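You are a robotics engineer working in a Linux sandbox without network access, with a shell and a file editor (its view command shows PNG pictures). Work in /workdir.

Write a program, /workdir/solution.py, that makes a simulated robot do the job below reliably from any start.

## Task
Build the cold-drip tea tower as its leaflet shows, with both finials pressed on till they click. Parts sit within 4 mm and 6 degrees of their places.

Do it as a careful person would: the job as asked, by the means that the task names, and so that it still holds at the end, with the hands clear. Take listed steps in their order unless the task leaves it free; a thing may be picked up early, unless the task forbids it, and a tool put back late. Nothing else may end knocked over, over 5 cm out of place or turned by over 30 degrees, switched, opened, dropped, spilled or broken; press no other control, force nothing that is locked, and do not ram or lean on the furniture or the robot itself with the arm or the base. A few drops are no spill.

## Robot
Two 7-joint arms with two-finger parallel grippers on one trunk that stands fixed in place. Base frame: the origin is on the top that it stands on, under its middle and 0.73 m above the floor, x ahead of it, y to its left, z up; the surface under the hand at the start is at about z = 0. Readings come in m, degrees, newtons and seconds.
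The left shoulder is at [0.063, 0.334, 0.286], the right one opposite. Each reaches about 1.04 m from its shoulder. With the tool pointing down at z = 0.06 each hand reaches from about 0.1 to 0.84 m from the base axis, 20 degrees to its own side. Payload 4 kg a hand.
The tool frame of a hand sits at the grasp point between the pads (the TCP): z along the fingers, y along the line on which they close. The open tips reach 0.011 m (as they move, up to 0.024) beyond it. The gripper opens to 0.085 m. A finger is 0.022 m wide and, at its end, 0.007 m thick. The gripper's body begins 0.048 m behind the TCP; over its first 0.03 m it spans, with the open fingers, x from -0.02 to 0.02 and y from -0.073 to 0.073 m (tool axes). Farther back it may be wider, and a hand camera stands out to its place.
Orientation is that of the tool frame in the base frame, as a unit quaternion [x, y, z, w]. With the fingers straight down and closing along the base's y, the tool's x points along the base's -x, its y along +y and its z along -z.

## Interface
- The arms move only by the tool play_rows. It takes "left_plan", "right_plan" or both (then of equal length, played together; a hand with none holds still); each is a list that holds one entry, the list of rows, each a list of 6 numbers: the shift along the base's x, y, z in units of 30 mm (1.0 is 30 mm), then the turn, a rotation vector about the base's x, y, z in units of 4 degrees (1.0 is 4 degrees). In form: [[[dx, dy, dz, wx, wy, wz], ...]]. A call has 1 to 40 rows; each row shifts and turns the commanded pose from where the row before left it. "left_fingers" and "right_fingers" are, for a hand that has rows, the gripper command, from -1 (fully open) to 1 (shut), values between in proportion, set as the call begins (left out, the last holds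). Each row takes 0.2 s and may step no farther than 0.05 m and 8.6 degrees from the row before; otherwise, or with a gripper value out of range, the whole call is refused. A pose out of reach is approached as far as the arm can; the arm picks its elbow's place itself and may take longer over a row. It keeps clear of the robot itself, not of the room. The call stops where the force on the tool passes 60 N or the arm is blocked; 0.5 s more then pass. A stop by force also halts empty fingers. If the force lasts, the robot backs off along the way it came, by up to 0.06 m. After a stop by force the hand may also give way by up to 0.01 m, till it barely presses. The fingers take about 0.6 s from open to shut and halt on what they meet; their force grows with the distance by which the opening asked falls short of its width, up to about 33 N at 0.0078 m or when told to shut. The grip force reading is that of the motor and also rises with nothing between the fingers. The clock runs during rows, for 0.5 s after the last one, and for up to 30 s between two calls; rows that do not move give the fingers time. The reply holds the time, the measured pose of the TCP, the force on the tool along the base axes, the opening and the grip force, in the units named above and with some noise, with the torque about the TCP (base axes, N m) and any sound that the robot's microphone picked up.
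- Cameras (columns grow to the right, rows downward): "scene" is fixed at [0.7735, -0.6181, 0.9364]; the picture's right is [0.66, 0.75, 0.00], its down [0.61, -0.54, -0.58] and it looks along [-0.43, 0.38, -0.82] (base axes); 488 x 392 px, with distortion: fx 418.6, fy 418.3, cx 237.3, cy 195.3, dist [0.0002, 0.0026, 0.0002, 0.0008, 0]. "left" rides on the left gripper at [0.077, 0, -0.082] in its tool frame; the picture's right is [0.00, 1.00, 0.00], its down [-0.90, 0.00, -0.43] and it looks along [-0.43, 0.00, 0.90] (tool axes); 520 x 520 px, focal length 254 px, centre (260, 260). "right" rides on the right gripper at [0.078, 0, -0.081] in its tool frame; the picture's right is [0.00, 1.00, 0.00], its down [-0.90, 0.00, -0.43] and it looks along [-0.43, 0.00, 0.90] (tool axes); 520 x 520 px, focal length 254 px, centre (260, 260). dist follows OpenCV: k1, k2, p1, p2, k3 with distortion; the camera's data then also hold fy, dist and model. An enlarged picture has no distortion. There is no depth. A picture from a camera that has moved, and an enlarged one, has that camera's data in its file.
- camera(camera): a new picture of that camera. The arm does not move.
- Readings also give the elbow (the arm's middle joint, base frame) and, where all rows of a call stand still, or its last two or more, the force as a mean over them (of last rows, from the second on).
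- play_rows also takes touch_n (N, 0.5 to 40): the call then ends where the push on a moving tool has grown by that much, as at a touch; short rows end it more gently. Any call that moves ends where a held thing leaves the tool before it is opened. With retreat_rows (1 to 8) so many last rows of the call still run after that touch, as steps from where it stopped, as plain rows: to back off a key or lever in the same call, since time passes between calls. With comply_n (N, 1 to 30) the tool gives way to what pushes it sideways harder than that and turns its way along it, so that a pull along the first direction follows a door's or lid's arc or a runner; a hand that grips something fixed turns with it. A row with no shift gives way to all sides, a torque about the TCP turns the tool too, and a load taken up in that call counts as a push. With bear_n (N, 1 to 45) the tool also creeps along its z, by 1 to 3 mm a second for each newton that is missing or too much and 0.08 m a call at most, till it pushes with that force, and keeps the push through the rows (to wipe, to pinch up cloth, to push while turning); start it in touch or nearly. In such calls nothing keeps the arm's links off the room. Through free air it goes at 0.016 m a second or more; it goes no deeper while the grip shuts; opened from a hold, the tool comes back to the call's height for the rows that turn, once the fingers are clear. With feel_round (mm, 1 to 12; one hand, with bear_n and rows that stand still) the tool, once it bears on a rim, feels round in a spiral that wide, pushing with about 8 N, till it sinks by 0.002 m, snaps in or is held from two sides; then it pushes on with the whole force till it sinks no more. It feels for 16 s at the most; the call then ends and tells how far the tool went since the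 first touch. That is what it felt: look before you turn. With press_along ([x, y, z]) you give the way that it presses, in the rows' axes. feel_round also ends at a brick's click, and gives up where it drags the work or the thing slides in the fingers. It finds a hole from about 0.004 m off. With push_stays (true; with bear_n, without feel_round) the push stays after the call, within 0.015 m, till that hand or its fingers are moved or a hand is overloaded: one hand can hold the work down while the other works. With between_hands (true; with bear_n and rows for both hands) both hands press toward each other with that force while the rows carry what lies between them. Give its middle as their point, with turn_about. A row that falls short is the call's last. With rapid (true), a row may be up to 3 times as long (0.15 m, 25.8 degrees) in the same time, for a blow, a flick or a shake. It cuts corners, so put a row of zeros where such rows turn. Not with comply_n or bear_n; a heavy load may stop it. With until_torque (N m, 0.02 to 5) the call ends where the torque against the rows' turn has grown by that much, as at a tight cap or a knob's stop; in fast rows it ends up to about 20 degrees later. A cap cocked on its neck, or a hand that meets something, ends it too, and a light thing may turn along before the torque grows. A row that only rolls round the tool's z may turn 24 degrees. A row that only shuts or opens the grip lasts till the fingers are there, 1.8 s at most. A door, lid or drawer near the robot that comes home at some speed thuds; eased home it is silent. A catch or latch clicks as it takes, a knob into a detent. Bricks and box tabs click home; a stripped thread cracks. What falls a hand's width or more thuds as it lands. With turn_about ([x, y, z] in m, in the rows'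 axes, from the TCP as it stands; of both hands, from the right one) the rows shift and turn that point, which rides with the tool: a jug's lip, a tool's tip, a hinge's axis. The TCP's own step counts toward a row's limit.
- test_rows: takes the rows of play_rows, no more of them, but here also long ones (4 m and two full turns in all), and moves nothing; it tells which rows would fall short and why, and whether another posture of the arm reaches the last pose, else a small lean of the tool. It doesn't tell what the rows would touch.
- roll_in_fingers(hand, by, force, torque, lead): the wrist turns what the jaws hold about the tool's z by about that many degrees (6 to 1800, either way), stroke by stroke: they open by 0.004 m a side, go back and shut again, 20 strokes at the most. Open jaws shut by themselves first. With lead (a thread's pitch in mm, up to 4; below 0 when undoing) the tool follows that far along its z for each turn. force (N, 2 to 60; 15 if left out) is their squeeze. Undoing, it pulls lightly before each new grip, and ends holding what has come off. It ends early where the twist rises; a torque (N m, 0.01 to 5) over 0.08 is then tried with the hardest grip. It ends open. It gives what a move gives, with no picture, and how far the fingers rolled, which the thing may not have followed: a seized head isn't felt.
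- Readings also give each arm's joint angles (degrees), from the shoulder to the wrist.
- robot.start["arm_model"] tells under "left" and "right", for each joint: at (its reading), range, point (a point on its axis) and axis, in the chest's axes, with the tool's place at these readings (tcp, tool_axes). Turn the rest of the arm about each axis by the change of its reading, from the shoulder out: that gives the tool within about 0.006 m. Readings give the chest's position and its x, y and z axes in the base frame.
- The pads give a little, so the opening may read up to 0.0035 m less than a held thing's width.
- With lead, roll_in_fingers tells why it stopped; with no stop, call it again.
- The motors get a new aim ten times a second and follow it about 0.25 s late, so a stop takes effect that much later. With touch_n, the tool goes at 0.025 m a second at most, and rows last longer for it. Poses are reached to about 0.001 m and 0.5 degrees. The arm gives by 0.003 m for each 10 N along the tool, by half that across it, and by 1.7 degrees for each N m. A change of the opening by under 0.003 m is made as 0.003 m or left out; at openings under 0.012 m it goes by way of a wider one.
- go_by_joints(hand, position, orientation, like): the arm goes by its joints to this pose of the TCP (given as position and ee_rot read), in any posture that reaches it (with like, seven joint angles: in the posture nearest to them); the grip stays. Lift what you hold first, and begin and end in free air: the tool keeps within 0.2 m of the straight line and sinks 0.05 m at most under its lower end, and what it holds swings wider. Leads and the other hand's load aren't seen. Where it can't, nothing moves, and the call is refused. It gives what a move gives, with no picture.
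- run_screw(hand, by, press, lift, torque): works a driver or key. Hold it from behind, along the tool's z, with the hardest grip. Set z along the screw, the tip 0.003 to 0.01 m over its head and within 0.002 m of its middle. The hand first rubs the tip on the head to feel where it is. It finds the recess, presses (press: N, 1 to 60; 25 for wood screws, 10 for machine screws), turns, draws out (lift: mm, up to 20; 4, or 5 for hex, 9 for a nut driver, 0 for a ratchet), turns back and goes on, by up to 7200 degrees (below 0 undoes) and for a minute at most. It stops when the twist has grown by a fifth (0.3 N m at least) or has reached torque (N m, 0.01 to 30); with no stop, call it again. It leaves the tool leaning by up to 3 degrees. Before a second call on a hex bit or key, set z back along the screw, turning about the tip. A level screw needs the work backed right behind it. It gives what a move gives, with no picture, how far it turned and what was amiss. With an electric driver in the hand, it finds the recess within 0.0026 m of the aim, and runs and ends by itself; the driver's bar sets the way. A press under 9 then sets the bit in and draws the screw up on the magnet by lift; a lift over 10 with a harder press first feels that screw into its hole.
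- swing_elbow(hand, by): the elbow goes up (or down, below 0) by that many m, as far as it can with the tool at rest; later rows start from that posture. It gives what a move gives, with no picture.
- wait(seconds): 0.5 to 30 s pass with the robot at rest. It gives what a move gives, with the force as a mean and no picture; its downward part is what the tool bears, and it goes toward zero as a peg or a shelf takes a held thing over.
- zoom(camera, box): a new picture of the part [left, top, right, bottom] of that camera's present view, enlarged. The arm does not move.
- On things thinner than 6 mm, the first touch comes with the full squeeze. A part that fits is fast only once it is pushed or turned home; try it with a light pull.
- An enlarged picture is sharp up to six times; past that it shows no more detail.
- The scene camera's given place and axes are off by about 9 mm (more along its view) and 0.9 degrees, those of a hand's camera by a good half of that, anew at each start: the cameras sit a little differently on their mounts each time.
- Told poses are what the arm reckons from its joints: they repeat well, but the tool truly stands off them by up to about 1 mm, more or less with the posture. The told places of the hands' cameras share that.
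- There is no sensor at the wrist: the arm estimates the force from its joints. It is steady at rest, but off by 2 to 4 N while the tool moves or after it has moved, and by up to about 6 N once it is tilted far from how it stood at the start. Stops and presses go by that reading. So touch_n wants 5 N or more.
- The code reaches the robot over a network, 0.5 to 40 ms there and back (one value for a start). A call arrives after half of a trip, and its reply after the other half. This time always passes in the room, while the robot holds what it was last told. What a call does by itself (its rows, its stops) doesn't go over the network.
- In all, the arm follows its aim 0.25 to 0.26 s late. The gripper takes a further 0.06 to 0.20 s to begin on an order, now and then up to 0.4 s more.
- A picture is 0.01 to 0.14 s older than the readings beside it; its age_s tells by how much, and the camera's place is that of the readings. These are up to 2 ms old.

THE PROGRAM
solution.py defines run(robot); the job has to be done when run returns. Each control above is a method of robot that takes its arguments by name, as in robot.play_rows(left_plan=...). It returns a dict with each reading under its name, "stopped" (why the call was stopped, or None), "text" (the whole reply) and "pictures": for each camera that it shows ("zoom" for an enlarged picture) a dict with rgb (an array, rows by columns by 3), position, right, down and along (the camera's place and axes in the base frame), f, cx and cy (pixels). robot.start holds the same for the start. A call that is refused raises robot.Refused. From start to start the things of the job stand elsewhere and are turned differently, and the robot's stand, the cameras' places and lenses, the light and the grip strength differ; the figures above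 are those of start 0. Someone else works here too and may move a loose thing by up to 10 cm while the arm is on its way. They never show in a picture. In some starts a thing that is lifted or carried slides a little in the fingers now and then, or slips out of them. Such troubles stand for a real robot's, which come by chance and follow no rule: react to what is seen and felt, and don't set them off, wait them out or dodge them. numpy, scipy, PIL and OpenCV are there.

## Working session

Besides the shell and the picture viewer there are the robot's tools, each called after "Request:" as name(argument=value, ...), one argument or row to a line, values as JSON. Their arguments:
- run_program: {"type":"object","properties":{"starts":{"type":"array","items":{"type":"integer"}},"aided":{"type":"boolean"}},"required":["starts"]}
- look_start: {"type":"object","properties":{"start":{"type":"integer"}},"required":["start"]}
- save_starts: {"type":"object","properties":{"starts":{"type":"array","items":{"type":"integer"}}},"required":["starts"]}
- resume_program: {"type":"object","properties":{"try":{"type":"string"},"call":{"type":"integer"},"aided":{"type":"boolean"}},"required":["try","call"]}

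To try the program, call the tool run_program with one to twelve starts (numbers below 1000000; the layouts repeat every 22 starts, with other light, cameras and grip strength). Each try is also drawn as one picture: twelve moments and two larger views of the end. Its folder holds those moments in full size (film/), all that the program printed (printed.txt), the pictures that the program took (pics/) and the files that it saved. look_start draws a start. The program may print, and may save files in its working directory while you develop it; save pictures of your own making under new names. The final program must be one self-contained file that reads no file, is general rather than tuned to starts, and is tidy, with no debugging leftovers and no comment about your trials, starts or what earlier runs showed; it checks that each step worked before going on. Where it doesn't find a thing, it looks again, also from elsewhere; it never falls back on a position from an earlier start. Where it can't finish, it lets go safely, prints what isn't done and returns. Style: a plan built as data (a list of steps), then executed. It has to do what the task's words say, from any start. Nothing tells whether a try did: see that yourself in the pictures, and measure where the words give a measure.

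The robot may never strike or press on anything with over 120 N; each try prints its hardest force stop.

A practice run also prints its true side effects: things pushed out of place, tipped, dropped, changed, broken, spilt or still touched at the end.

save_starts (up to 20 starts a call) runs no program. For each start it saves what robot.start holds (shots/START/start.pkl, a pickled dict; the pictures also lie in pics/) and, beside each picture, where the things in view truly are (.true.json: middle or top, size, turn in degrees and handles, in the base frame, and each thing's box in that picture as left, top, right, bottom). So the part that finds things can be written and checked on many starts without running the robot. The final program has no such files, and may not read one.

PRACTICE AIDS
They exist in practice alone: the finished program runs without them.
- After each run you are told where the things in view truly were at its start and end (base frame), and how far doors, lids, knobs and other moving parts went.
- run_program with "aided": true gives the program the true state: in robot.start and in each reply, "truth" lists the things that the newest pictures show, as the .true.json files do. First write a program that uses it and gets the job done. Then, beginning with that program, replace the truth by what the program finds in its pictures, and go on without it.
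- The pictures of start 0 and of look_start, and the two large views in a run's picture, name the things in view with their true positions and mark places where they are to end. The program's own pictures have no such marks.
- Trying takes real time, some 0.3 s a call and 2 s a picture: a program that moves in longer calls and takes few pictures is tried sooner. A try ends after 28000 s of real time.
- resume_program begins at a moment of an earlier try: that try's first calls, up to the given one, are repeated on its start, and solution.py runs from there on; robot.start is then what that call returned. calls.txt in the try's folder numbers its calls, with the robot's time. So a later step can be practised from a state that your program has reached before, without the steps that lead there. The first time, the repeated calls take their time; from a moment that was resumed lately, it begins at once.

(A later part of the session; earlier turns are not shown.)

```bash
cd /workdir; cat dev/src/10_head* dev/src/20_parts*
```

```text
"""Build the cold-drip tea tower with two arms and their hand cameras.

The job is the list PLAN, which follows the leaflet. Every part is found in the
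hand cameras' pictures, picked by whichever hand suits it, measured in the
fingers, lowered onto its seat by feel and then checked by eye.

Lengths are in millimetres and angles in degrees. A frame is a 4 x 4 matrix in the
base frame. A hand pose is [x, y, z, heading, tilt]: the fingers close along a level
line, the hand's camera lies towards the heading, and a positive tilt leans the
wrist that way.
"""
import contextlib
import itertools
from dataclasses import dataclass, field

import cv2
import numpy as np
from scipy.ndimage import gaussian_filter1d, maximum_filter1d
from scipy.spatial.transform import Rotation
from scipy.stats import qmc


class Setback(Exception):
    """A move or a check did not go as it should."""


class NoPath(Setback):
    """A pose cannot be reached without coming too near to something."""


class Missing(Setback):
    """A thing is not where it was last seen."""

    def __init__(self, thing):
        super().__init__(f"the {thing.kind.name} is not where it was")
        self.thing = thing


# ---------------------------------------------------------------- geometry

UP = np.array([0.0, 0.0, 1.0])


def wrap(angle):
    return (angle + 180) % 360 - 180


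def level(heading):
    """The level unit vectors with these headings."""
    a = np.radians(heading)
    return np.stack([np.cos(a), np.sin(a), np.zeros_like(a)], -1)


def heading_of(vector):
    return np.degrees(np.arctan2(vector[..., 1], vector[..., 0]))


def unit(vector):
    return vector / np.maximum(np.linalg.norm(vector, axis=-1, keepdims=True), 1e-9)


def frame_at(origin, heading=0.0, lean=0.0):
    """A frame whose x axis has this heading and whose z axis leans towards it."""
    frame = np.eye(4)
    frame[:3, :3] = Rotation.from_euler("ZY", [heading, lean], degrees=True).as_matrix()
    frame[:3, 3] = origin
    return frame


def placed(frame, points):
    return np.asarray(points, float) @ frame[:3, :3].T + frame[:3, 3]


def within(frame, points):
    return (points - frame[:3, 3]) @ frame[:3, :3]


def nudged(frame, change):
    """The frame after a shift along its own axes and a turn about them."""
    step = np.eye(4)
    step[:3, :3] = Rotation.from_rotvec(change[3:], degrees=True).as_matrix()
    step[:3, 3] = change[:3]
    return frame @ step


def blended(a, b, share):
    """The frame that lies this share of the way from a to b."""
    step = np.linalg.inv(a) @ b
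    return nudged(a, share * np.append(step[:3, 3], Rotation.from_matrix(step[:3, :3]).as_rotvec(degrees=True)))


def angle_between(a, b):
    return np.degrees(np.arccos(np.clip(np.dot(a, b), -1, 1)))


def circle(radius, z, x=0.0, count=24):
    return level(np.arange(count) * 360 / count) * radius + [x, 0, z]


@dataclass
class Block:
    """A box, or a cylinder along z, about the origin of its frame."""
    frame: np.ndarray
    half: tuple
    round: bool = False

    def distance(self, points):
        """How far each point is from the block; negative inside."""
        local = within(self.frame, points)
        x, y, z = np.moveaxis(np.abs(local) - self.half, -1, 0)
        if self.round:
            side = np.hypot(local[..., 0], local[..., 1]) - self.half[0]
        else:
            side = np.hypot(np.maximum(x, 0), np.maximum(y, 0)) + np.minimum(np.maximum(x, y), 0)
        return np.hypot(np.maximum(side, 0), np.maximum(z, 0)) + np.minimum(np.maximum(side, z), 0)

    def hides(self, eye, points, margin=0.0):
        """Whether the block, grown by a margin, stands between the eye and each point."""
        start, half = within(self.frame, eye), np.add(self.half, margin)
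        ray = within(self.frame, points) - start + 1e-9
        enter, leave = (-np.sign(ray) * half - start) / ray, (np.sign(ray) * half - start) / ray
        enter, leave = enter.max(-1), leave.min(-1)
        if self.round:
            flat = (ray[..., :2] ** 2).sum(-1)
            nearest = -ray[..., :2] @ start[:2] / flat
            chord = np.sqrt(np.maximum(nearest ** 2 + (half[0] ** 2 - start[:2] @ start[:2]) / flat, 0))
            enter, leave = np.maximum(enter, nearest - chord), np.minimum(leave, nearest + chord)
        return np.maximum(enter, 0) < np.minimum(leave, 1)


def box(frame, middle, half):
    return Block(frame @ frame_at(middle), half)


def rod(a, b, radius):
    """The block of a round rod from a to b."""
    a, b = np.array(a, float), np.array(b, float)
    frame = frame_at((a + b) / 2, heading_of(b - a), angle_between(unit(b - a), UP))
    return Block(frame, (radius, radius, np.linalg.norm(b - a) / 2), True)


# ---------------------------------------------------------------- the parts and the plan

@dataclass(frozen=True)
class Kind:
    """The shape of a part about its foot, and how it is gripped and seated."""
    name: str
    tint: str                 # the look of its material
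    profile: tuple = ()       # outline of a round part from the foot up: (radius, z)
    slab: tuple = ()          # half length, half width and height of a flat part
    rings: tuple = ()         # the circles that show on it: (radius, z) or (radius, z, x)
    pegs: tuple = ()          # upright pegs: (radius, z of the top, x)
    width: float = 0          # between the fingers
    grip_low: float = 0       # the lowest z that the fingers may reach
    grip_lying: float = 0     # the z at which it is gripped when it lies on its side
    plunge: float = 0         # how far it sinks after it has met its seat
    plain: float = 0.42       # the least quality of a close fit that counts as seeing it
    stances: tuple = ((0, 0),)    # how it may rest, the usual way first: (lean, z of the foot)

    @property
    def height(self):
        return max([tier[1] for tier in self.profile + self.pegs + self.rings] + list(self.slab[2:]))

    @property
    def radius(self):
        return np.hypot(*self.slab[:2]) if self.slab else max(r for r, _ in self.profile)

    def between_pads(self, cosine):
        """The z that comes midway between the pads, by the cosine between their line and the lying part's axis."""
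        return np.interp(abs(cosine), (0, 1), (self.grip_lying, self.height / 2))


PEG_X = 60
BASE = Kind("base", "slate", slab=(99.9, 59.9, 21), pegs=((4.2, 39, -PEG_X), (4.2, 39, PEG_X)),
            rings=((32.3, 22, 0), (3.5, 40, -PEG_X), (3.5, 40, PEG_X)))
FLASK = Kind("flask", "glass", ((29, 0), (29, 50), (20.5, 67), (23.1, 80)),
             rings=((29, 0), (27, 3), (23.1, 80), (21, 80)),
             width=58, grip_low=32, grip_lying=35, plunge=6, stances=((0, 0), (90, 29)))
WALNUT = Kind("walnut column", "walnut", ((10, 0), (10, 95), (4.5, 95), (4.5, 120), (3.4, 121)),
              rings=((10, 0), (10, 95), (3.4, 121)),
              width=20, grip_low=66, grip_lying=78, plunge=18, plain=0.5, stances=((0, 6), (0, 0), (90, 10)))
SHELF = Kind("shelf", "walnut", slab=(78, 28, 10), rings=((20.4, 10), (6.5, 10, -PEG_X), (6.5, 10, PEG_X)),
             width=56, grip_low=-4, plunge=26, stances=((0, 16), (0, 0)))
BREW = Kind("brew glass", "glass", ((18, 0), (18, 14), (25, 14), (25, 64)),
            rings=((18, 14), (25, 14), (25, 64), (22, 64), (22, 18), (6, 18), (2, 18)),
            width=50, grip_low=32, grip_lying=45, plunge=14, stances=((0, 0), (90, 25)))
BASKET = Kind("leaf basket", "leaves", ((21, 0), (21, 38), (26, 38), (26, 47)),
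              rings=((21, 0), (26, 38), (26, 47), (18.3, 47)), width=52, grip_low=37, plunge=38)
BRASS = Kind("brass column", "brass", ((8, 0), (8, 85), (4.5, 85), (4.5, 105), (3.4, 106)),
             rings=((8, 0), (8, 85), (3.4, 106)),
             width=16, grip_low=56, grip_lying=68, plunge=16, plain=0.5, stances=((0, 6), (0, 0), (90, 8)))
FINIAL = Kind("finial", "brass", ((9.4, 0), (9.4, 13.6), (11, 19), (9, 24.5), (3.8, 28), (0, 28)),
              rings=((9.3, 0), (5.4, 0), (9.4, 13.6)),
              width=22, grip_low=4, grip_lying=19, plunge=11, plain=0.6, stances=((85.5, 9.5), (0, 0), (180, 28)))
WATER = Kind("water glass", "glass", ((18, 0), (18, 14), (29, 14), (29, 88)),
             rings=((18, 14), (29, 14), (29, 88), (26, 88), (9.5, 32), (7.5, 32)),
             width=58, grip_low=55, grip_lying=60, plunge=14, stances=((0, 0), (90, 29)))
LID = Kind("lid", "walnut", ((25, 0), (25, 6), (29, 6), (29, 18)), rings=((29, 6), (29, 18), (5.5, 18)),
           width=58, grip_low=7, plunge=6)
NEEDLE = Kind("drip needle", "slate", ((2.5, 0), (2.5, 86), (9, 86), (9, 102)), rings=((9, 86), (9, 102)),
              width=18, grip_low=87, grip_lying=94, plunge=82, stances=((0, 20), (86, 2.5)))
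RACK = Kind("column rack", "beech", slab=(102.5, 60, 22))
REST = Kind("shelf rest", "beech", slab=(55, 45, 6))
LEAFLET = Kind("leaflet", "paper", slab=(153, 210, 1), stances=((-60, 133),))


@dataclass(frozen=True)
class Step:
    """Seat a part on another one, at x along the base and with its foot at z, or press it home there."""
    panel: int                # the leaflet's panel
    action: str
    kind: Kind
    on: Kind
    x: float
    z: float

    def __str__(self):
        side = "" if self.x == 0 else " (first)" if self.x < 0 else " (second)"
        return f"panel {self.panel}: {self.action} the {self.kind.name}{side}"


PLAN = [
    Step(2, "seat", FLASK, BASE, 0, 16),
    Step(2, "seat", WALNUT, BASE, -PEG_X, 22),
    Step(2, "seat", WALNUT, BASE, PEG_X, 22),
    Step(3, "seat", SHELF, WALNUT, 0, 117),
    Step(4, "seat", BREW, SHELF, 0, 113),
    Step(4, "seat", BASKET, BREW, 0, 139),
    Step(5, "seat", BRASS, WALNUT, -PEG_X, 127),
    Step(5, "seat", BRASS, WALNUT, PEG_X, 127),
    Step(6, "seat", SHELF, BRASS, 0, 212),
    Step(6, "seat", FINIAL, BRASS, -PEG_X, 224),
    Step(6, "press", FINIAL, BRASS, -PEG_X, 222),
    Step(6, "seat", FINIAL, BRASS, PEG_X, 224),
    Step(6, "press", FINIAL, BRASS, PEG_X, 222),
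    Step(7, "seat", WATER, SHELF, 0, 208),
    Step(8, "seat", LID, WATER, 0, 290),
    Step(8, "seat", NEEDLE, LID, 0, 226),
]


@dataclass(eq=False)
class Thing:
    kind: Kind
    frame: np.ndarray

    @property
    def foot(self):
        return self.frame[:3, 3]

    @property
    def axis(self):
        return self.frame[:3, 2]

    @property
    def middle(self):
        return self.foot + self.axis * self.kind.height / 2

    @property
    def upright(self):
        return self.axis[2] > 0.9

    @property
    def lying(self):
        return abs(self.axis[2]) < 0.9

    @property
    def heading(self):
        return heading_of(self.frame[:3, 1]) - 90

    @property
    def points(self):
        return placed(self.frame, surface_points(self.kind))

    def copy(self):
        return Thing(self.kind, self.frame.copy())

    def blocks(self, fit=max):
        """Blocks that hold the thing, or with fit=min, blocks that lie inside it."""
        kind, blocks = self.kind, []
        if kind.slab:
            length, width, height = kind.slab
            blocks.append(Block(self.frame @ frame_at([0, 0, height / 2]), (length, width, height / 2)))
        tiers = [(fit(r0, r1), z0, z1, 0) for low, high in itertools.pairwise(kind.profile) if high[1] > low[1]
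                 for (r0, z0), (r1, z1) in itertools.pairwise(
                     np.linspace(low, high, 5 if fit is min and low[0] != high[0] else 2))]
        for radius, low, high, x in tiers + [(r, 0, top, x) for r, top, x in kind.pegs]:
            middle = self.frame @ frame_at([x, 0, (low + high) / 2])
            blocks.append(Block(middle, (radius, radius, (high - low) / 2), True))
        return blocks


def stood(kind, stance, point, heading):
    """The frame of a part that rests so, with its middle over a point."""
    lean, z = stance
    out = level(heading) * np.sin(np.radians(lean)) * kind.height / 2
    return frame_at([*(point - out)[:2], z], heading, lean)


def surface_points(kind):
    """Points spread over the outside of a part, in its own frame."""
    if kind.slab:
        length, width, height = kind.slab
        return np.array(list(itertools.product(np.linspace(-length, length, 9), (-width, 0, width), (0, height))))
    return np.vstack([circle(r0 + (r1 - r0) * t, z0 + (z1 - z0) * t, count=8)
                      for (r0, z0), (r1, z1) in itertools.pairwise(kind.profile)
                      for t in np.linspace(0, 1, 2 + int((z1 - z0) // 25))])


def solid_blocks(things):
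    """Blocks for as much of these things as one cannot see through."""
    return [block for thing in things if thing.kind.tint != "glass" for block in thing.blocks()]
```

```bash
cd /workdir; cat dev/src/30_arm* dev/src/60_rig*
```

```text
# ---------------------------------------------------------------- arms: reach and clearance

FULL_OPENING = 85
MAST = [rod([0, 0, 0], [0, 0, 60], 52), box(np.eye(4), [0, 0, 75], (48, 32, 25)),
        box(np.eye(4), [-25, 0, 108], (100, 30, 22)), rod([0, 0, 100], [-230, 0, 1000], 26)]
# The edges of an open finger's pad that the hand's camera sees, in the tool frame.
PAD_LINES = (((11, 49.05, -25), (11, 49.05, 5)), ((11, 43.9, -25), (11, 43.9, 5)), ((-11, 42.5, -24), (-11, 42.5, 4)),
             ((11, 44.5, -26.4), (11, 49, -26.4)), ((-6, 42.5, 11), (6, 42.5, 11)), ((9.5, 44, 9.7), (9.5, 48.5, 9.7)))
# The ranges of the joints: with the elbow up, the third joint being zero, and with the elbow drifting aside.
JOINT_LIMITS = np.array([[-165, 165], [-35, 100], [12, 141], [-150, 150], [12, 114], [-160, 160]])
DRIFT_LIMITS = ((-170, -60, -65, 8, -170, 8, -170), (170, 115, 65, 144, 170, 116, 170))


def finger_tip(opening):
    """How far the finger tips reach beyond the grasp point."""
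    return np.sqrt(57.15 ** 2 - (36.8 - (FULL_OPENING - opening) / 2) ** 2) - 32.7


def hand_spheres(opening):
    """The hand as spheres (x, y, z, radius) in the tool frame."""
    tip, pad = finger_tip(opening), opening / 2
    finger = [(x, pad + 3, tip - 3, 3) for x in (-8, 0, 8)]
    finger += [(x, pad + 7, tip - back, 7) for x in (-5, 5) for back in (14, 24, 34)]
    finger += [(x, y, z, 13) for x in (-7, 7) for y, z in
               ((pad + 9, tip - 49), (pad + 20, tip - 56), (pad / 2 + 38, -68), (56, -86), (26, -63), (8, -61))]
    finger += [(62, 27, -152, 27)]
    body = [(0, 0, z, 44) for z in range(-122, -320, -38)]
    body += [(0, 0, -92, 26), (-38, 0, -96, 20), (-38, 0, -116, 20), (85, 0, -100, 25), (55, 0, -118, 12)]
    return np.array(body + finger + [(x, -y, z, r) for x, y, z, r in finger], float)


def finger_blocks(tool, opening):
    """The fingers and the palm, as they stand in the way of the hand's camera."""
    tip, pad = finger_tip(opening), opening / 2
    blocks = [box(tool, [0, 0, -100], (38, 50, 37))]
    for side in (-1, 1):
        root, knuckle = np.array([0, side * 12.7, -84]), np.array([0, side * (pad + 7), tip - 51])
        link = rod(root, knuckle, 6.5)
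        blocks += [box(tool, [0, side * (pad + 3.7), tip - 19], (11, 3.7, 19)),
                   box(tool, [0, side * (pad + 10), tip - 34], (13.5, 7, 25)),
                   box(tool, [0, side * (pad + 30), tip - 72], (15, 23, 30)),
                   Block(tool @ link.frame, (6.5, 20, link.half[2] + 6))]
    return blocks


def tool_axes(poses):
    """The tool's axes, as columns, at these hand poses."""
    ahead, tilt = level(poses[..., 3]), np.radians(poses[..., 4:5])
    x = ahead * np.cos(tilt) - UP * np.sin(tilt)
    z = -ahead * np.sin(tilt) - UP * np.cos(tilt)
    return np.stack([x, np.cross(z, x), z], -1)


def tool_frame(pose):
    frame = np.eye(4)
    frame[:3, :3], frame[:3, 3] = tool_axes(pose), pose[:3]
    return frame


def pose_of(frame):
    heading, along = heading_of(frame[:3, 1]) + 90, frame[:3, 2]
    return np.array([*frame[:3, 3], heading, np.degrees(np.arctan2(-along @ level(heading), -along[2]))])


def pose_with(point_in_tool, point, heading, tilt):
    """The hand pose that brings a point of the tool frame to a point of the room."""
    pose = np.array([0, 0, 0, heading, tilt], float)
    pose[:3] = point - tool_axes(pose) @ point_in_tool
    return pose


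def shifted(poses, shift):
    return poses + np.append(shift, [0, 0])


def raised(poses, height):
    return shifted(poses, UP * height)


class Arm:
    """One arm: its geometry, where it stands and what it holds."""

    def __init__(self, name, start):
        self.name = name
        model = start["arm_model"][name]
        points = 1000 * (np.array(model["point"] + [model["tcp"]]) + start["chest position"])
        self.start_points, self.start_axes, self.start_joints = points, np.array(model["axis"]), model["at"]
        self.start_turn = np.transpose(model["tool_axes"])
        self.shoulder = np.array([points[0, 0], points[0, 1], points[1, 2]])
        self.upper, self.fore, self.hand = np.linalg.norm(points[[3, 5, 7]] - points[[1, 3, 5]], axis=1)
        self.sense = -np.sign(model["axis"][0][2])    # the right arm is the left one's mirror image
        self.mount = np.eye(4)                        # how the camera truly sits, against what is told
        self.datum = np.eye(4)                        # brings the camera's told place into line with the tool's
        self.held = None
        self.grip = None                              # the held part's frame in the tool frame
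        self.source = None                            # the tool's frame when it gripped that part
        self.barred = []                              # poses to which no path was found
        self.read(start)
        self.aim = self.frame                         # where the tool was last told to go
        self.camera = np.linalg.inv(self.frame) @ View(start["pictures"][name], self).told
        self.focal = start["pictures"][name]["f"]

    def read(self, reply):
        self.frame = np.eye(4)
        self.frame[:3, :3] = Rotation.from_quat(reply[self.name + "_ee_rot"]).as_matrix()
        self.frame[:3, 3] = 1000 * np.array(reply[self.name + "_position"])
        self.opening = 1000 * reply[self.name + "_opening"]
        self.force = np.array(reply[self.name + "_wrist_force"])
        self.joints = np.array(reply[self.name + "_joint angles"], float)
        if self.held:
            self.held.frame = self.frame @ self.grip

    def take(self, thing):
        """Let a part ride with the tool, midway between the pads; they also square up all but a finial."""
        grip = np.linalg.inv(self.frame) @ thing.frame
        if thing.kind is not FINIAL:
            y, z = np.array([0, np.copysign(1, grip[1, 1]), 0]), unit(grip[:3, 2] * [1, 0, 1])
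            grip[:3, :3] = np.column_stack([np.cross(y, z), y, z])
        grip[1, 3] = -grip[1, 2] * thing.kind.between_pads(grip[1, 2])
        self.held, self.grip, self.source = thing, grip, self.frame
        thing.frame = self.frame @ grip

    @property
    def pose(self):
        return pose_of(self.frame)

    def posture(self, poses):
        """Joint angles (the third is left out: it is zero), elbow and wrist, elbow up."""
        axes = tool_axes(poses)
        wrist = poses[..., :3] - self.hand * axes[..., 2]
        reach = wrist - self.shoulder
        bearing, out = heading_of(reach), np.hypot(reach[..., 0], reach[..., 1])
        cosine = (out ** 2 + reach[..., 2] ** 2 - self.upper ** 2 - self.fore ** 2) / (2 * self.upper * self.fore)
        bend = np.arccos(np.clip(cosine, -1, 1))
        lift = np.arctan2(out, reach[..., 2]) - np.arctan2(self.fore * np.sin(bend),
                                                           self.upper + self.fore * np.cos(bend))
        ahead = level(bearing)
        elbow = self.shoulder + self.upper * (ahead * np.sin(lift)[..., None] + UP * np.cos(lift)[..., None])
        along, side = unit(wrist - elbow), np.cross(UP, ahead)
        turn = np.stack([np.cross(side, along), side, along], -2) @ axes
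        angles = np.degrees([lift, bend, np.arctan2(turn[..., 1, 2], turn[..., 0, 2]),
                             np.arccos(np.clip(turn[..., 2, 2], -1, 1)),
                             np.arctan2(-turn[..., 2, 1], turn[..., 2, 0])])
        return np.stack([-bearing, *angles], -1), elbow, wrist

    def joint_angles(self, pose):
        angles = self.posture(pose)[0]
        return np.insert(angles * [self.sense, 1, 1, self.sense, 1, self.sense], 2, 0)

    def joint_room(self, poses):
        """How far the tightest joint stays from its limit."""
        angles = self.posture(poses)[0]
        return np.minimum(angles - JOINT_LIMITS[:, 0], JOINT_LIMITS[:, 1] - angles).min(-1)

    def chain(self, joints):
        """At these joint angles: a point on each joint's axis and the grasp point, the axes, and the tool's axes."""
        points, axes, turn = self.start_points.copy(), self.start_axes.copy(), self.start_turn
        for i, angle in enumerate(np.radians(joints - self.start_joints)):
            swing = cv2.Rodrigues(axes[i] * angle)[0]
            points[i + 1:] = points[i] + (points[i + 1:] - points[i]) @ swing.T
            axes[i + 1:], turn = axes[i + 1:] @ swing.T, swing @ turn
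        return points, axes, turn

    def follow(self, poses):
        """The elbow's places along these poses, taken with the least joint motion, till the posture turns odd."""
        joints, elbows = self.joints.copy(), []
        low, high = np.minimum(DRIFT_LIMITS[0], joints - 3), np.maximum(DRIFT_LIMITS[1], joints + 3)
        for pose in poses:
            points, axes, turn = self.chain(joints)
            jacobian = np.vstack([np.cross(axes, points[7] - points[:7]).T / 1000, axes.T])
            wanted = np.append((pose[:3] - points[7]) / 1000, cv2.Rodrigues(tool_axes(pose) @ turn.T)[0])
            joints += np.degrees(jacobian.T @ np.linalg.solve(jacobian @ jacobian.T + 1e-5 * np.eye(6), wanted))
            if elbows and ((joints < low) | (joints > high)).any():
                break
            elbows.append(points[3])
        return np.array(elbows)

    def unfolding(self):
        """The hand's poses and the elbow's places while the joints go to the elbow-up posture of the present pose."""
        chains = [self.chain(joints) for joints in np.linspace(self.joints, self.joint_angles(self.pose), 9)]
        return (np.array([pose_of(np.column_stack([turn, points[7]])) for points, _, turn in chains]),
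                np.array([points[3] for points, _, _ in chains]))

    def clearance(self, poses, opening, blocks, elbow=None, loaded=False):
        """The least gap between the blocks and the arm, loaded with what it holds or bare, per pose."""
        spheres = hand_spheres(opening)
        if loaded and self.held:
            load = placed(self.grip, surface_points(self.held.kind))
            spheres = np.vstack([spheres, np.column_stack([load, np.zeros(len(load))])])
        _, elbow_up, wrist = self.posture(poses)
        elbow = elbow_up if elbow is None else elbow
        links = [wrist + (elbow - wrist) * t for t in np.linspace(0, 1, 6)]
        links += [elbow + (self.shoulder - elbow) * t for t in (0.15, 0.3, 0.45)]
        points = np.concatenate([poses[:, None, :3] + spheres[:, :3] @ tool_axes(poses).transpose(0, 2, 1),
                                 np.stack(links, 1)], 1)
        radii = np.append(spheres[:, 3], np.full(len(links), 52))
        gap = np.full(len(poses), 60.0)
        for block in blocks:
            near = block.distance(poses[:, :3]) < 900 if max(block.half) > 110 else \
                block.distance(points[:, ::4]).min(1) < 130
            if near.any():
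                gap[near] = np.minimum(gap[near], (block.distance(points[near]) - radii).min(1))
        return gap

    def pedestal(self):
        x, y, z = self.shoulder
        return [rod([x, y, 0], [x, y, z + 50], 58), rod([x, y, z - 110], [x, y, z + 65], 85)]

    def blocks(self, pose):
        """This arm at a pose, as an obstacle for the other one."""
        _, elbow, wrist = self.posture(pose)
        frame = tool_frame(pose)
        return [rod(self.shoulder, elbow + 60 * unit(elbow - self.shoulder), 90),
                rod(elbow, wrist + 50 * unit(wrist - elbow), 90),
                rod(placed(frame, [25, 0, 50]), placed(frame, [25, 0, -350]), 115)]

    def polar(self, pose):
        """A pose as distance and bearing from the shoulder, z, heading against the bearing, and tilt."""
        out = pose[:2] - self.shoulder[:2]
        return np.array([np.hypot(*out), heading_of(out), pose[2], wrap(pose[3] - heading_of(out)), pose[4]])

    def from_polar(self, polar):
        polar = np.asarray(polar, float)
        place = self.shoulder[:2] + polar[..., :1] * level(polar[..., 1])[..., :2]
        return np.concatenate([place, polar[..., 2:3], polar[..., 1:2] + polar[..., 3:4], polar[..., 4:]], -1)

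    def sweep(self, corners):
        """Poses, a row apart, along arcs about the shoulder through these polar corners, with a pause at each."""
        legs = []
        for a, b in itertools.pairwise(corners):
            d = b - a
            length = np.linalg.norm([d[0], np.radians(d[1]) * max(a[0], b[0]), d[2]])
            rows = max(length / 36, np.hypot(d[1] + d[3], d[4]) / 7.5, abs(d[1]) / 7.5)
            legs += [np.linspace(a, b, int(np.ceil(rows)) + 1)] * bool(rows > 0.001)
        return self.from_polar(np.vstack(legs or corners))

# ---------------------------------------------------------------- the robot's controls

PICTURE_SIZE = 520


class Rig:
    """The robot's controls in this program's units; it keeps the arms' readings up to date."""

    def __init__(self, robot):
        self.robot = robot
        self.arms = [Arm(name, robot.start) for name in ("left", "right")]
        self.snaps = 0            # how often a push fit was heard to go home

    def call(self, control, **arguments):
        try:
            reply = getattr(self.robot, control)(**arguments)
        except self.robot.Refused as refusal:
            raise Setback(f"{control} was refused: {refusal}") from refusal
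        self.snaps += "heard: snap" in reply["text"]
        for arm in self.arms:
            if arm.name + "_position" in reply:
                arm.read(reply)
        return reply

    def picture(self, arm, around=None, margin=0):
        """A picture from a hand's camera, enlarged to hold the points around, if given, with a margin."""
        if around is None:
            return View(self.call("camera", camera=arm.name)["pictures"][arm.name], arm)
        local = within(arm.frame @ arm.camera @ arm.mount, around)
        local = np.vstack([local + [shift, shift, 0] for shift in (-margin, margin)])
        pixels = np.clip(local[:, :2] / np.maximum(local[:, 2:], 1) * arm.focal + PICTURE_SIZE / 2, 0, PICTURE_SIZE)
        low, high = pixels.min(0), pixels.max(0)
        size = np.clip((high - low).max(), PICTURE_SIZE / 6, PICTURE_SIZE)
        corner = np.clip((low + high - size) / 2, 0, PICTURE_SIZE - size)
        window = np.floor(corner).astype(int).tolist() + (np.floor(corner) + int(size)).astype(int).tolist()
        return View(self.call("zoom", camera=arm.name, box=window)["pictures"]["zoom"], arm)

    def play(self, arm, poses, opening=None, **options):
        """Play one row for each pose, forty to a call, till a call is stopped."""
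        frames = np.array([arm.aim] + [tool_frame(pose) for pose in poses])
        turns = Rotation.from_matrix(frames[1:, :3, :3] @ frames[:-1, :3, :3].transpose(0, 2, 1))
        rows = np.hstack([np.diff(frames[:, :3, 3], axis=0) / 30, turns.as_rotvec(degrees=True) / 4])
        if opening is not None:
            options[arm.name + "_fingers"] = float(1 - 2 * opening / FULL_OPENING)
        for first in range(0, len(rows), 40):
            reply = self.call("play_rows", **{arm.name + "_plan": [rows[first:first + 40].tolist()]}, **options)
            if reply["stopped"] or "out of reach" in reply["text"]:
                arm.aim = arm.frame
                return reply
        astray = np.linalg.norm(arm.frame[:3, 3] - frames[-1, :3, 3]) > 2
        arm.aim = blended(frames[-1], arm.frame, 0 if "touch_n" in options else 1 if astray else 0.5)
        return reply

    def line(self, arm, goal, stride=30, **options):
        """Go straight to a pose near by."""
        start = pose_of(arm.aim)
        change = goal - start
        change[3] = wrap(change[3])
        rows = int(max(np.linalg.norm(change[:3]) / stride, np.linalg.norm(change[3:]) / 7)) + 1
        return self.play(arm, start + change * np.arange(1, rows + 1)[:, None] / rows, **options)

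    def fingers(self, arm, opening):
        self.call("play_rows", **{arm.name + "_plan": [[[0] * 6]],
                                  arm.name + "_fingers": float(1 - 2 * opening / FULL_OPENING)})

    def unfold(self, arm, pose):
        """Go to a pose by the joints, into the posture with the elbow up."""
        reply = self.call("go_by_joints", hand=arm.name, position=(pose[:3] / 1000).tolist(),
                          orientation=Rotation.from_matrix(tool_axes(pose)).as_quat().tolist(),
                          like=arm.joint_angles(pose).tolist())
        arm.aim = arm.frame if reply["stopped"] else tool_frame(pose)
        return reply
```

```bash
cd /workdir; cat dev/src/40_bench*
```

```text
# ---------------------------------------------------------------- the bench and what stands on it

TABLE_DEPTH = 800
LOOSE_HEIGHT = 130                # nothing loose stands taller than this


def carpet(height):
    """A block over the whole table."""
    return Block(frame_at([0, 0, height - 500]), (3000, 3000, 500))


@dataclass
class Bench:
    """What is known of the table and of the things on it."""
    arms: list
    edge: np.ndarray = None       # on the table's front edge, x along it, y away from the wall
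    leaflet: Thing = None
    base: Thing = None
    holders: list = field(default_factory=list)
    loose: list = field(default_factory=list)
    built: dict = field(default_factory=dict)

    def fixtures(self):
        """The blocks of what stands fast on the table."""
        blocks = MAST + [block for arm in self.arms for block in arm.pedestal()]
        if self.leaflet:
            length, width, _ = LEAFLET.slab
            blocks.append(box(self.leaflet.frame, [0, 0, -14], (length + 6, width + 8, 20)))
            blocks.append(box(frame_at(self.leaflet.foot, self.leaflet.heading), [90, 0, -10], (35, width, 130)))
        return blocks

    def bounds(self):
        """The blocks of the wall and of the stretch of the table that holds other people's things."""
        if self.edge is None:
            return []
        return [box(self.edge, [0, -TABLE_DEPTH - 215, 500], (2000, 200, 1000)),
                box(self.edge, [-1000, -430, 40], (840, 250, 40))]

    def on_table(self, points, margin=0):
        """Whether each point is over the stretch of the table that belongs to the job."""
        along, out, _ = np.moveaxis(within(self.edge, points), -1, 0)
        return (np.abs(along - 340) < 480 - margin) & (np.abs(out + TABLE_DEPTH / 2) < TABLE_DEPTH / 2 - margin)

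    def tower(self):
        return [self.base, *self.built.values()]

    def things(self):
        return [thing for thing in [*self.tower(), *self.holders, *self.loose] if thing]

    def other(self, arm):
        return next(a for a in self.arms if a is not arm)

    def park_pose(self, arm):
        """Where an idle arm waits: the left one beside the table, the right one over the leaflet."""
        along = 0 if self.edge is None else heading_of(self.edge[:3, 0])
        return arm.from_polar([380, along + (65 if arm.name == "left" else 14), 430, 0, 0])

    def obstacles(self, arm, without=None, parked=True):
        """All that an arm has to keep clear of, but for the table top."""
        other = self.other(arm)
        return (self.fixtures() + self.bounds() + other.blocks(self.park_pose(other) if parked else other.pose)
                + [block for thing in self.things() if thing is not without for block in thing.blocks()])

    def supports(self, step):
        """The parts that take the part of a step, by the x of their places."""
        if step.on is BASE:
            return {0: self.base}
        return {done.x: thing for done, thing in self.built.items() if done.kind is step.on and step.x in (0, done.x)}

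    def seat(self, step):
        """Where the part of a step has to go, as the parts under it stand."""
        supports = self.supports(step)
        feet = np.array([thing.foot + self.base.frame[:3, 0] * (step.x - x) for x, thing in supports.items()])
        heading = self.base.heading
        if len(supports) == 2:
            heading = heading_of(supports[PEG_X].foot - supports[-PEG_X].foot)
        return frame_at([*feet.mean(0)[:2], self.base.foot[2] + step.z], heading)


# ---------------------------------------------------------------- choosing grasps and paths

TILTS = (0, -15, 15, -30, 30, -42)
STEEP_TILTS = (22, 38, 44, -50, -58)


def ready_opening(kind):
    """How far the fingers open to reach round a part and to let go of it."""
    return min(FULL_OPENING, kind.width + 18)


def lift_height(thing):
    """How far over its grasp the hand is clear of a part, and the part of its holder."""
    if thing.lying:
        return 50
    return max(thing.kind.height - thing.kind.grip_low + 22, 60)


def resting(thing):
    """The frame in which a part that is let go comes to rest: the nearest of its stances."""
    lean, z = min(thing.kind.stances, key=lambda stance: abs(stance[0] - angle_between(thing.axis, UP))
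                  + abs(stance[1] - thing.foot[2]))
    return frame_at([*thing.foot[:2], z], heading_of(thing.axis) if lean else thing.heading, lean)


def grasps(thing):
    """The hand poses that take hold of a part."""
    kind, tip = thing.kind, finger_tip(thing.kind.width)
    turns = (0, 180) if kind.slab or thing.lying else range(0, 360, 15)
    if kind is FINIAL and thing.lying:          # it can also be gripped askew, or by its ends
        turns += (-20, 20, 160, 200, 90, 270)
    poses = []
    for turn, tilt in itertools.product(turns, TILTS if thing.upright else TILTS + STEEP_TILTS):
        aside = np.clip(tilt / 7.5, -4, 4)
        cosine, side_drop = np.cos(np.radians(tilt)), (11 - abs(aside)) * abs(np.sin(np.radians(tilt)))
        if thing.upright:
            depth = 6
            point = thing.foot + UP * (kind.grip_low + depth * cosine + side_drop)
        else:
            point = thing.foot + thing.axis * kind.between_pads(thing.axis @ level(thing.heading + turn + 90))
            depth = min((point[2] - 2 - side_drop) / cosine, 15)
        poses.append(pose_with([aside, 0, tip - depth], point, thing.heading + turn, tilt))
    return np.array(poses)


def grip_of(grasp, thing):
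    return np.linalg.inv(tool_frame(grasp)) @ thing.frame


def upright_tilt(grip):
    """The hand's tilt at which a part, held so, stands upright."""
    return np.degrees(np.arctan2(-grip[0, 2], -grip[2, 2]))


def placements(kind, grip, seat):
    """The hand poses that put a part, held so, upright on a seat."""
    headings = heading_of(seat[:3, 0]) + np.arange(0, 360, 180 if kind.slab else 15)
    return np.array([pose_with(grip[:3, 3], seat[:3, 3], heading, upright_tilt(grip)) for heading in headings])


def awkwardness(arm, poses, opening, rise, blocks):
    """A cost for working at each pose and up to a height over it; infinite where that can't be done."""
    column = np.stack([raised(poses, height) for height in np.linspace(0, rise, 4)], 1)
    room = arm.joint_room(column).min(1)
    for barred in arm.barred:
        room[(np.abs(np.column_stack([(poses - barred)[:, :2], wrap(poses - barred)[:, 3:]])) < (25, 25, 20, 8)).all(1)] = 0
    cost = np.full(len(poses), np.inf)
    able = np.flatnonzero(room > 0)
    if len(able):
        gap = arm.clearance(column[able].reshape(-1, 5), opening, blocks).reshape(len(able), -1).min(1)
        gap = np.minimum(gap, arm.clearance(poses[able], opening, [carpet(0)]) + 8)
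        _, lift, *_, twist = arm.posture(poses[able])[0].T
        cost[able] = np.where(gap < 2.5, np.inf, 20 / np.clip(gap, 2.5, 30) + 8 / (np.minimum(room[able], 30) + 2)
                              + (twist / 130) ** 2 + (np.minimum(lift - 10, 0) / 20) ** 2)
    return cost


def placement_costs(bench, arm, thing, grip, seat):
    poses = placements(thing.kind, grip, seat)
    if abs(poses[0, 4]) > 92:
        return poses, np.full(len(poses), np.inf)
    rise = max(thing.kind.plunge + 35, lift_height(Thing(thing.kind, seat)) - 10)
    costs = awkwardness(arm, poses, ready_opening(thing.kind), rise, bench.obstacles(arm, thing))
    return poses, costs + (poses[:, 4] / 60) ** 2


def holds(bench, thing):
    """The holds (cost, arm, grasp) that can be taken on a part, the best first."""
    found, poses = [], grasps(thing)
    for arm in bench.arms:
        costs = awkwardness(arm, poses, ready_opening(thing.kind), lift_height(thing), bench.obstacles(arm, thing))
        costs += (poses[:, 4] / (20 if thing.upright else 50)) ** 2 + np.abs(level(poses[:, 3] + 90) @ thing.axis)
        found += [(cost, arm, pose) for cost, pose in zip(costs, poses) if np.isfinite(cost)]
    return sorted(found, key=lambda hold: hold[0])


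def turning_holds(bench, thing, lean):
    """The holds (cost, arm, grasp, the hand's tilt) by which a part can be put on the table with this lean."""
    found = []
    for cost, arm, grasp in holds(bench, thing):
        grip, as_it_is = grip_of(grasp, thing), abs(angle_between(thing.axis, UP) - lean) < 10
        tilt = grasp[4] if as_it_is else min(wrap(upright_tilt(grip) + np.array([lean, -lean])), key=abs)
        if abs(tilt) < 68 and (as_it_is or abs(grip[1, 2]) < 0.05):
            found.append((cost + (tilt / 40) ** 2, arm, grasp, tilt))
    return sorted(found, key=lambda hold: hold[0])


def best_way(bench, things, seat):
    """The best way (cost, thing, arm, grasp) to take one of these parts and put it on a seat, or None."""
    found, onward = [], {}
    for thing in things:
        for cost, arm, grasp in holds(bench, thing) if thing.upright or thing.kind is not FINIAL else []:
            key = thing, arm, round(upright_tilt(grip_of(grasp, thing)))
            if key not in onward:
                onward[key] = placement_costs(bench, arm, thing, grip_of(grasp, thing), seat)[1].min()
            if np.isfinite(onward[key]):
                found.append((cost + onward[key], thing, arm, grasp))
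    return min(found, key=lambda way: way[0], default=None)


def free_spots(bench, thing, few):
    """The few best spots (cost, point) to put a part down on: roomy ones, and near."""
    cells = GRID[::10, ::10]
    spots = np.vstack([thing.middle * [1, 1, 0], cells[bench.on_table(cells, 70) & (cells[..., 0] > 60)]])
    blocks = bench.fixtures() + bench.bounds() + [block for other in bench.things() if other is not thing
                                                  for block in other.blocks()]
    room = np.min([block.distance(spots + UP * 20) for block in blocks], axis=0) - thing.kind.radius
    costs = np.maximum(100 - room, 0) / 40 + np.linalg.norm(spots - thing.middle, axis=1) / 150
    return [(costs[i], spots[i]) for i in np.argsort(costs) if room[i] > 25][:few]


def shifts(bench, thing, stance, few):
    """Ways (cost, arm, grasp, hand pose) to put a part on one of a few spots in a stance; the best first."""
    found, spots, middle = {}, free_spots(bench, thing, few), UP * thing.kind.height / 2
    height = placed(frame_at(UP * stance[1], 0, stance[0]), middle)[2]
    places = list(itertools.product(range(len(spots)), range(0, 360, 30)))
    for cost, arm, grasp, tilt in turning_holds(bench, thing, stance[0])[:5] if spots else []:
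        held_at, turned = placed(grip_of(grasp, thing), middle), grasp[3] - thing.heading if stance[0] else 0
        poses = np.array([pose_with(held_at, spots[i][1] + UP * height, turn + turned, tilt) for i, turn in places])
        costs = cost + awkwardness(arm, poses, ready_opening(thing.kind), 60, bench.obstacles(arm, thing))
        for (i, turn), total, pose in zip(places, costs, poses):
            outcome = i, turn if stance[0] else 0
            if total + spots[i][0] < found.get(outcome, [np.inf])[0]:
                found[outcome] = total + spots[i][0], arm, grasp, pose
    return sorted(found.values(), key=lambda way: way[0])


def best_shift(bench, thing, seat, last=False):
    """The best way (cost, thing, arm, grasp, hand pose) to put a part down so that it can be seated, or None.

    A part is stood up; if that is hard where it lies, it is first laid down another way, unless this is the last go.
    """
    start = thing.frame

    def followed_up(ways):
        for cost, arm, grasp, pose in ways:
            thing.frame = tool_frame(pose) @ np.linalg.inv(tool_frame(grasp)) @ start
            onward = best_way(bench, [thing], seat) or thing.lying and best_shift(bench, thing, seat, True)
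            thing.frame = start
            if onward:
                yield cost + onward[0], thing, arm, grasp, pose

    found = []
    for stance in sorted(thing.kind.stances):
        lays = 0 < stance[0] < 180 and not (last or thing.upright or any(way[0] < 15 for way in found))
        if stance == (0, 0) or lays:
            ways = shifts(bench, thing, stance, 2 if last else 30)
            found += itertools.islice(followed_up(ways[:80]), 1 if last else 5)
    return min(found, key=lambda way: way[0], default=None)


def vantage(bench, arm, point, turn, tilt, distance, clear_of):
    """A pose, over a height and as near as can be to the wished one, from which the camera sees a point."""
    wishes = np.array(list(itertools.product(range(-100, 101, 25), range(-30, 31, 15), (0, 50, 100))))
    bearing = heading_of(point - arm.shoulder)
    poses = np.array([pose_with([60, 0, distance + back - 82], point, bearing + a, b) for a, b, back in wishes])
    costs = awkwardness(arm, poses, arm.opening, 0, bench.obstacles(arm) + [carpet(clear_of)])
    costs += (((wishes - [turn, tilt, 0]) / [25, 15, 60]) ** 2).sum(1) + np.where(poses[:, 0] > -20, 0, np.inf)
    if np.isinf(costs.min()):
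        raise NoPath(f"the {arm.name} hand cannot look there")
    return poses[costs.argmin()]


def grown_ways(start, end, clear, chance):
    """Chains of polar corners from start to end, found by growing two trees of clear legs towards each other."""
    scale = np.array([1, 8, 1, 2, 4])
    low = [200, min(start[1], end[1]) - 25, LOOSE_HEIGHT, -170, -50]
    high = [750, max(start[1], end[1]) + 25, 520, 170, 30]

    def nearest(tree, corner):
        return min(tree, key=lambda branch: np.linalg.norm((branch[-1] - corner) * scale))

    def pruned(corners):
        """The corners without those that can be cut."""
        far = next(i for i in range(len(corners) - 1, 0, -1) if i == 1 or clear([corners[0], corners[i]]))
        return corners[:1] + (pruned(corners[far:]) if far < len(corners) - 1 else corners[-1:])

    trees = [[start]], [[end]]
    for side in (0, 1) * 250:
        aim = chance.uniform(low, high)
        branch = nearest(trees[side], aim)
        step = (aim - branch[-1]) * (chance.uniform(size=5) < 0.7)
        corner = branch[-1] + step * min(chance.uniform(60, 300) / (np.linalg.norm(step * scale) + 1), 1)
        if clear([branch[-1], corner]):
            trees[side].append(branch + [corner])
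            other = nearest(trees[1 - side], corner)
            if clear([corner, other[-1]]):
                yield pruned((branch + [corner] + other[::-1])[::1 - 2 * side])


def route(arm, goal, opening, blocks):
    """Poses, a row apart, that lead the arm and its load clear of the blocks to a goal; None if there are none.

    Between its ends the way keeps above all that may stand loose on the table.
    Where the elbow would drift too far, it ends early, in a place with room to put the elbow up.
    """
    start, end, ends = arm.polar(arm.pose), arm.polar(goal), np.array([arm.pose, goal])
    blocks, cruise = blocks + [carpet(0)], LOOSE_HEIGHT + 40 + (arm.held.kind.grip_low if arm.held else 0)
    end_elbows = np.array([arm.chain(arm.joints)[0][3], arm.posture(goal)[1]])
    end_gaps = arm.clearance(ends, opening, blocks, end_elbows, True)
    least_room = min(0, arm.joint_room(ends).min() - 1)

    def over(corner, z):
        """The corner, raised towards z as far as the arm can follow."""
        for height in np.arange(max(z, corner[2]), corner[2], -20):
            if arm.joint_room(arm.from_polar([*corner[:2], height, *corner[3:]])) > 0:
                return np.array([*corner[:2], height, *corner[3:]])
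        return corner

    def needed(poses):
        """The gap that is asked for at each pose: near the ends no more than they have."""
        away = np.linalg.norm(poses[:, None, :3] - ends[:, :3], axis=2)
        return np.minimum((end_gaps - 1.5 + 0.12 * np.maximum(away - 50, 0)).min(1), wanted)

    def clear(corners):
        poses = arm.sweep(corners)
        between = np.linalg.norm(poses[:, None, :2] - ends[:, :2], axis=2).min(1) > 70
        return ((poses[between, 2] > cruise - 1).all() and arm.joint_room(poses).min() >= least_room
                and (arm.clearance(poses, opening, blocks, None, True) >= needed(poses)).all())

    def followed(corners):
        """The rows through these corners, with a pause at each, and how many of them the arm should go."""
        rows = arm.sweep(corners)
        fine = np.vstack([np.linspace(a, b, 3, endpoint=False) for a, b in itertools.pairwise(rows)] + [rows[-1:]])
        elbows = arm.follow(fine)
        gaps = arm.clearance(fine[:len(elbows)], opening, blocks, elbows, True)
        passed = np.logical_and.accumulate(gaps >= needed(fine[:len(elbows)]))
        stops = [i + 1 for i in range(3, len(rows)) if 3 * i < passed.sum() and gaps[3 * i] > 57]
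        return rows, len(rows) if passed.sum() == len(fine) else max(stops, default=0)

    plain = [[start, end]] + [[start, over(start, z), over(end, z), end] for z in range(int(cruise), 520, 40)]
    for seed, wanted in enumerate((30, 14, 10)):
        grown, parts = grown_ways(start, end, clear, np.random.default_rng(seed)), []
        for rows, count in map(followed, itertools.islice(filter(clear, itertools.chain(plain, grown)), 14)):
            if count == len(rows):
                return rows
            parts += [(len(rows) - count, rows[:count])] * (count > 0)
        if parts:
            return min(parts, key=lambda part: part[0])[1]
    return None
```

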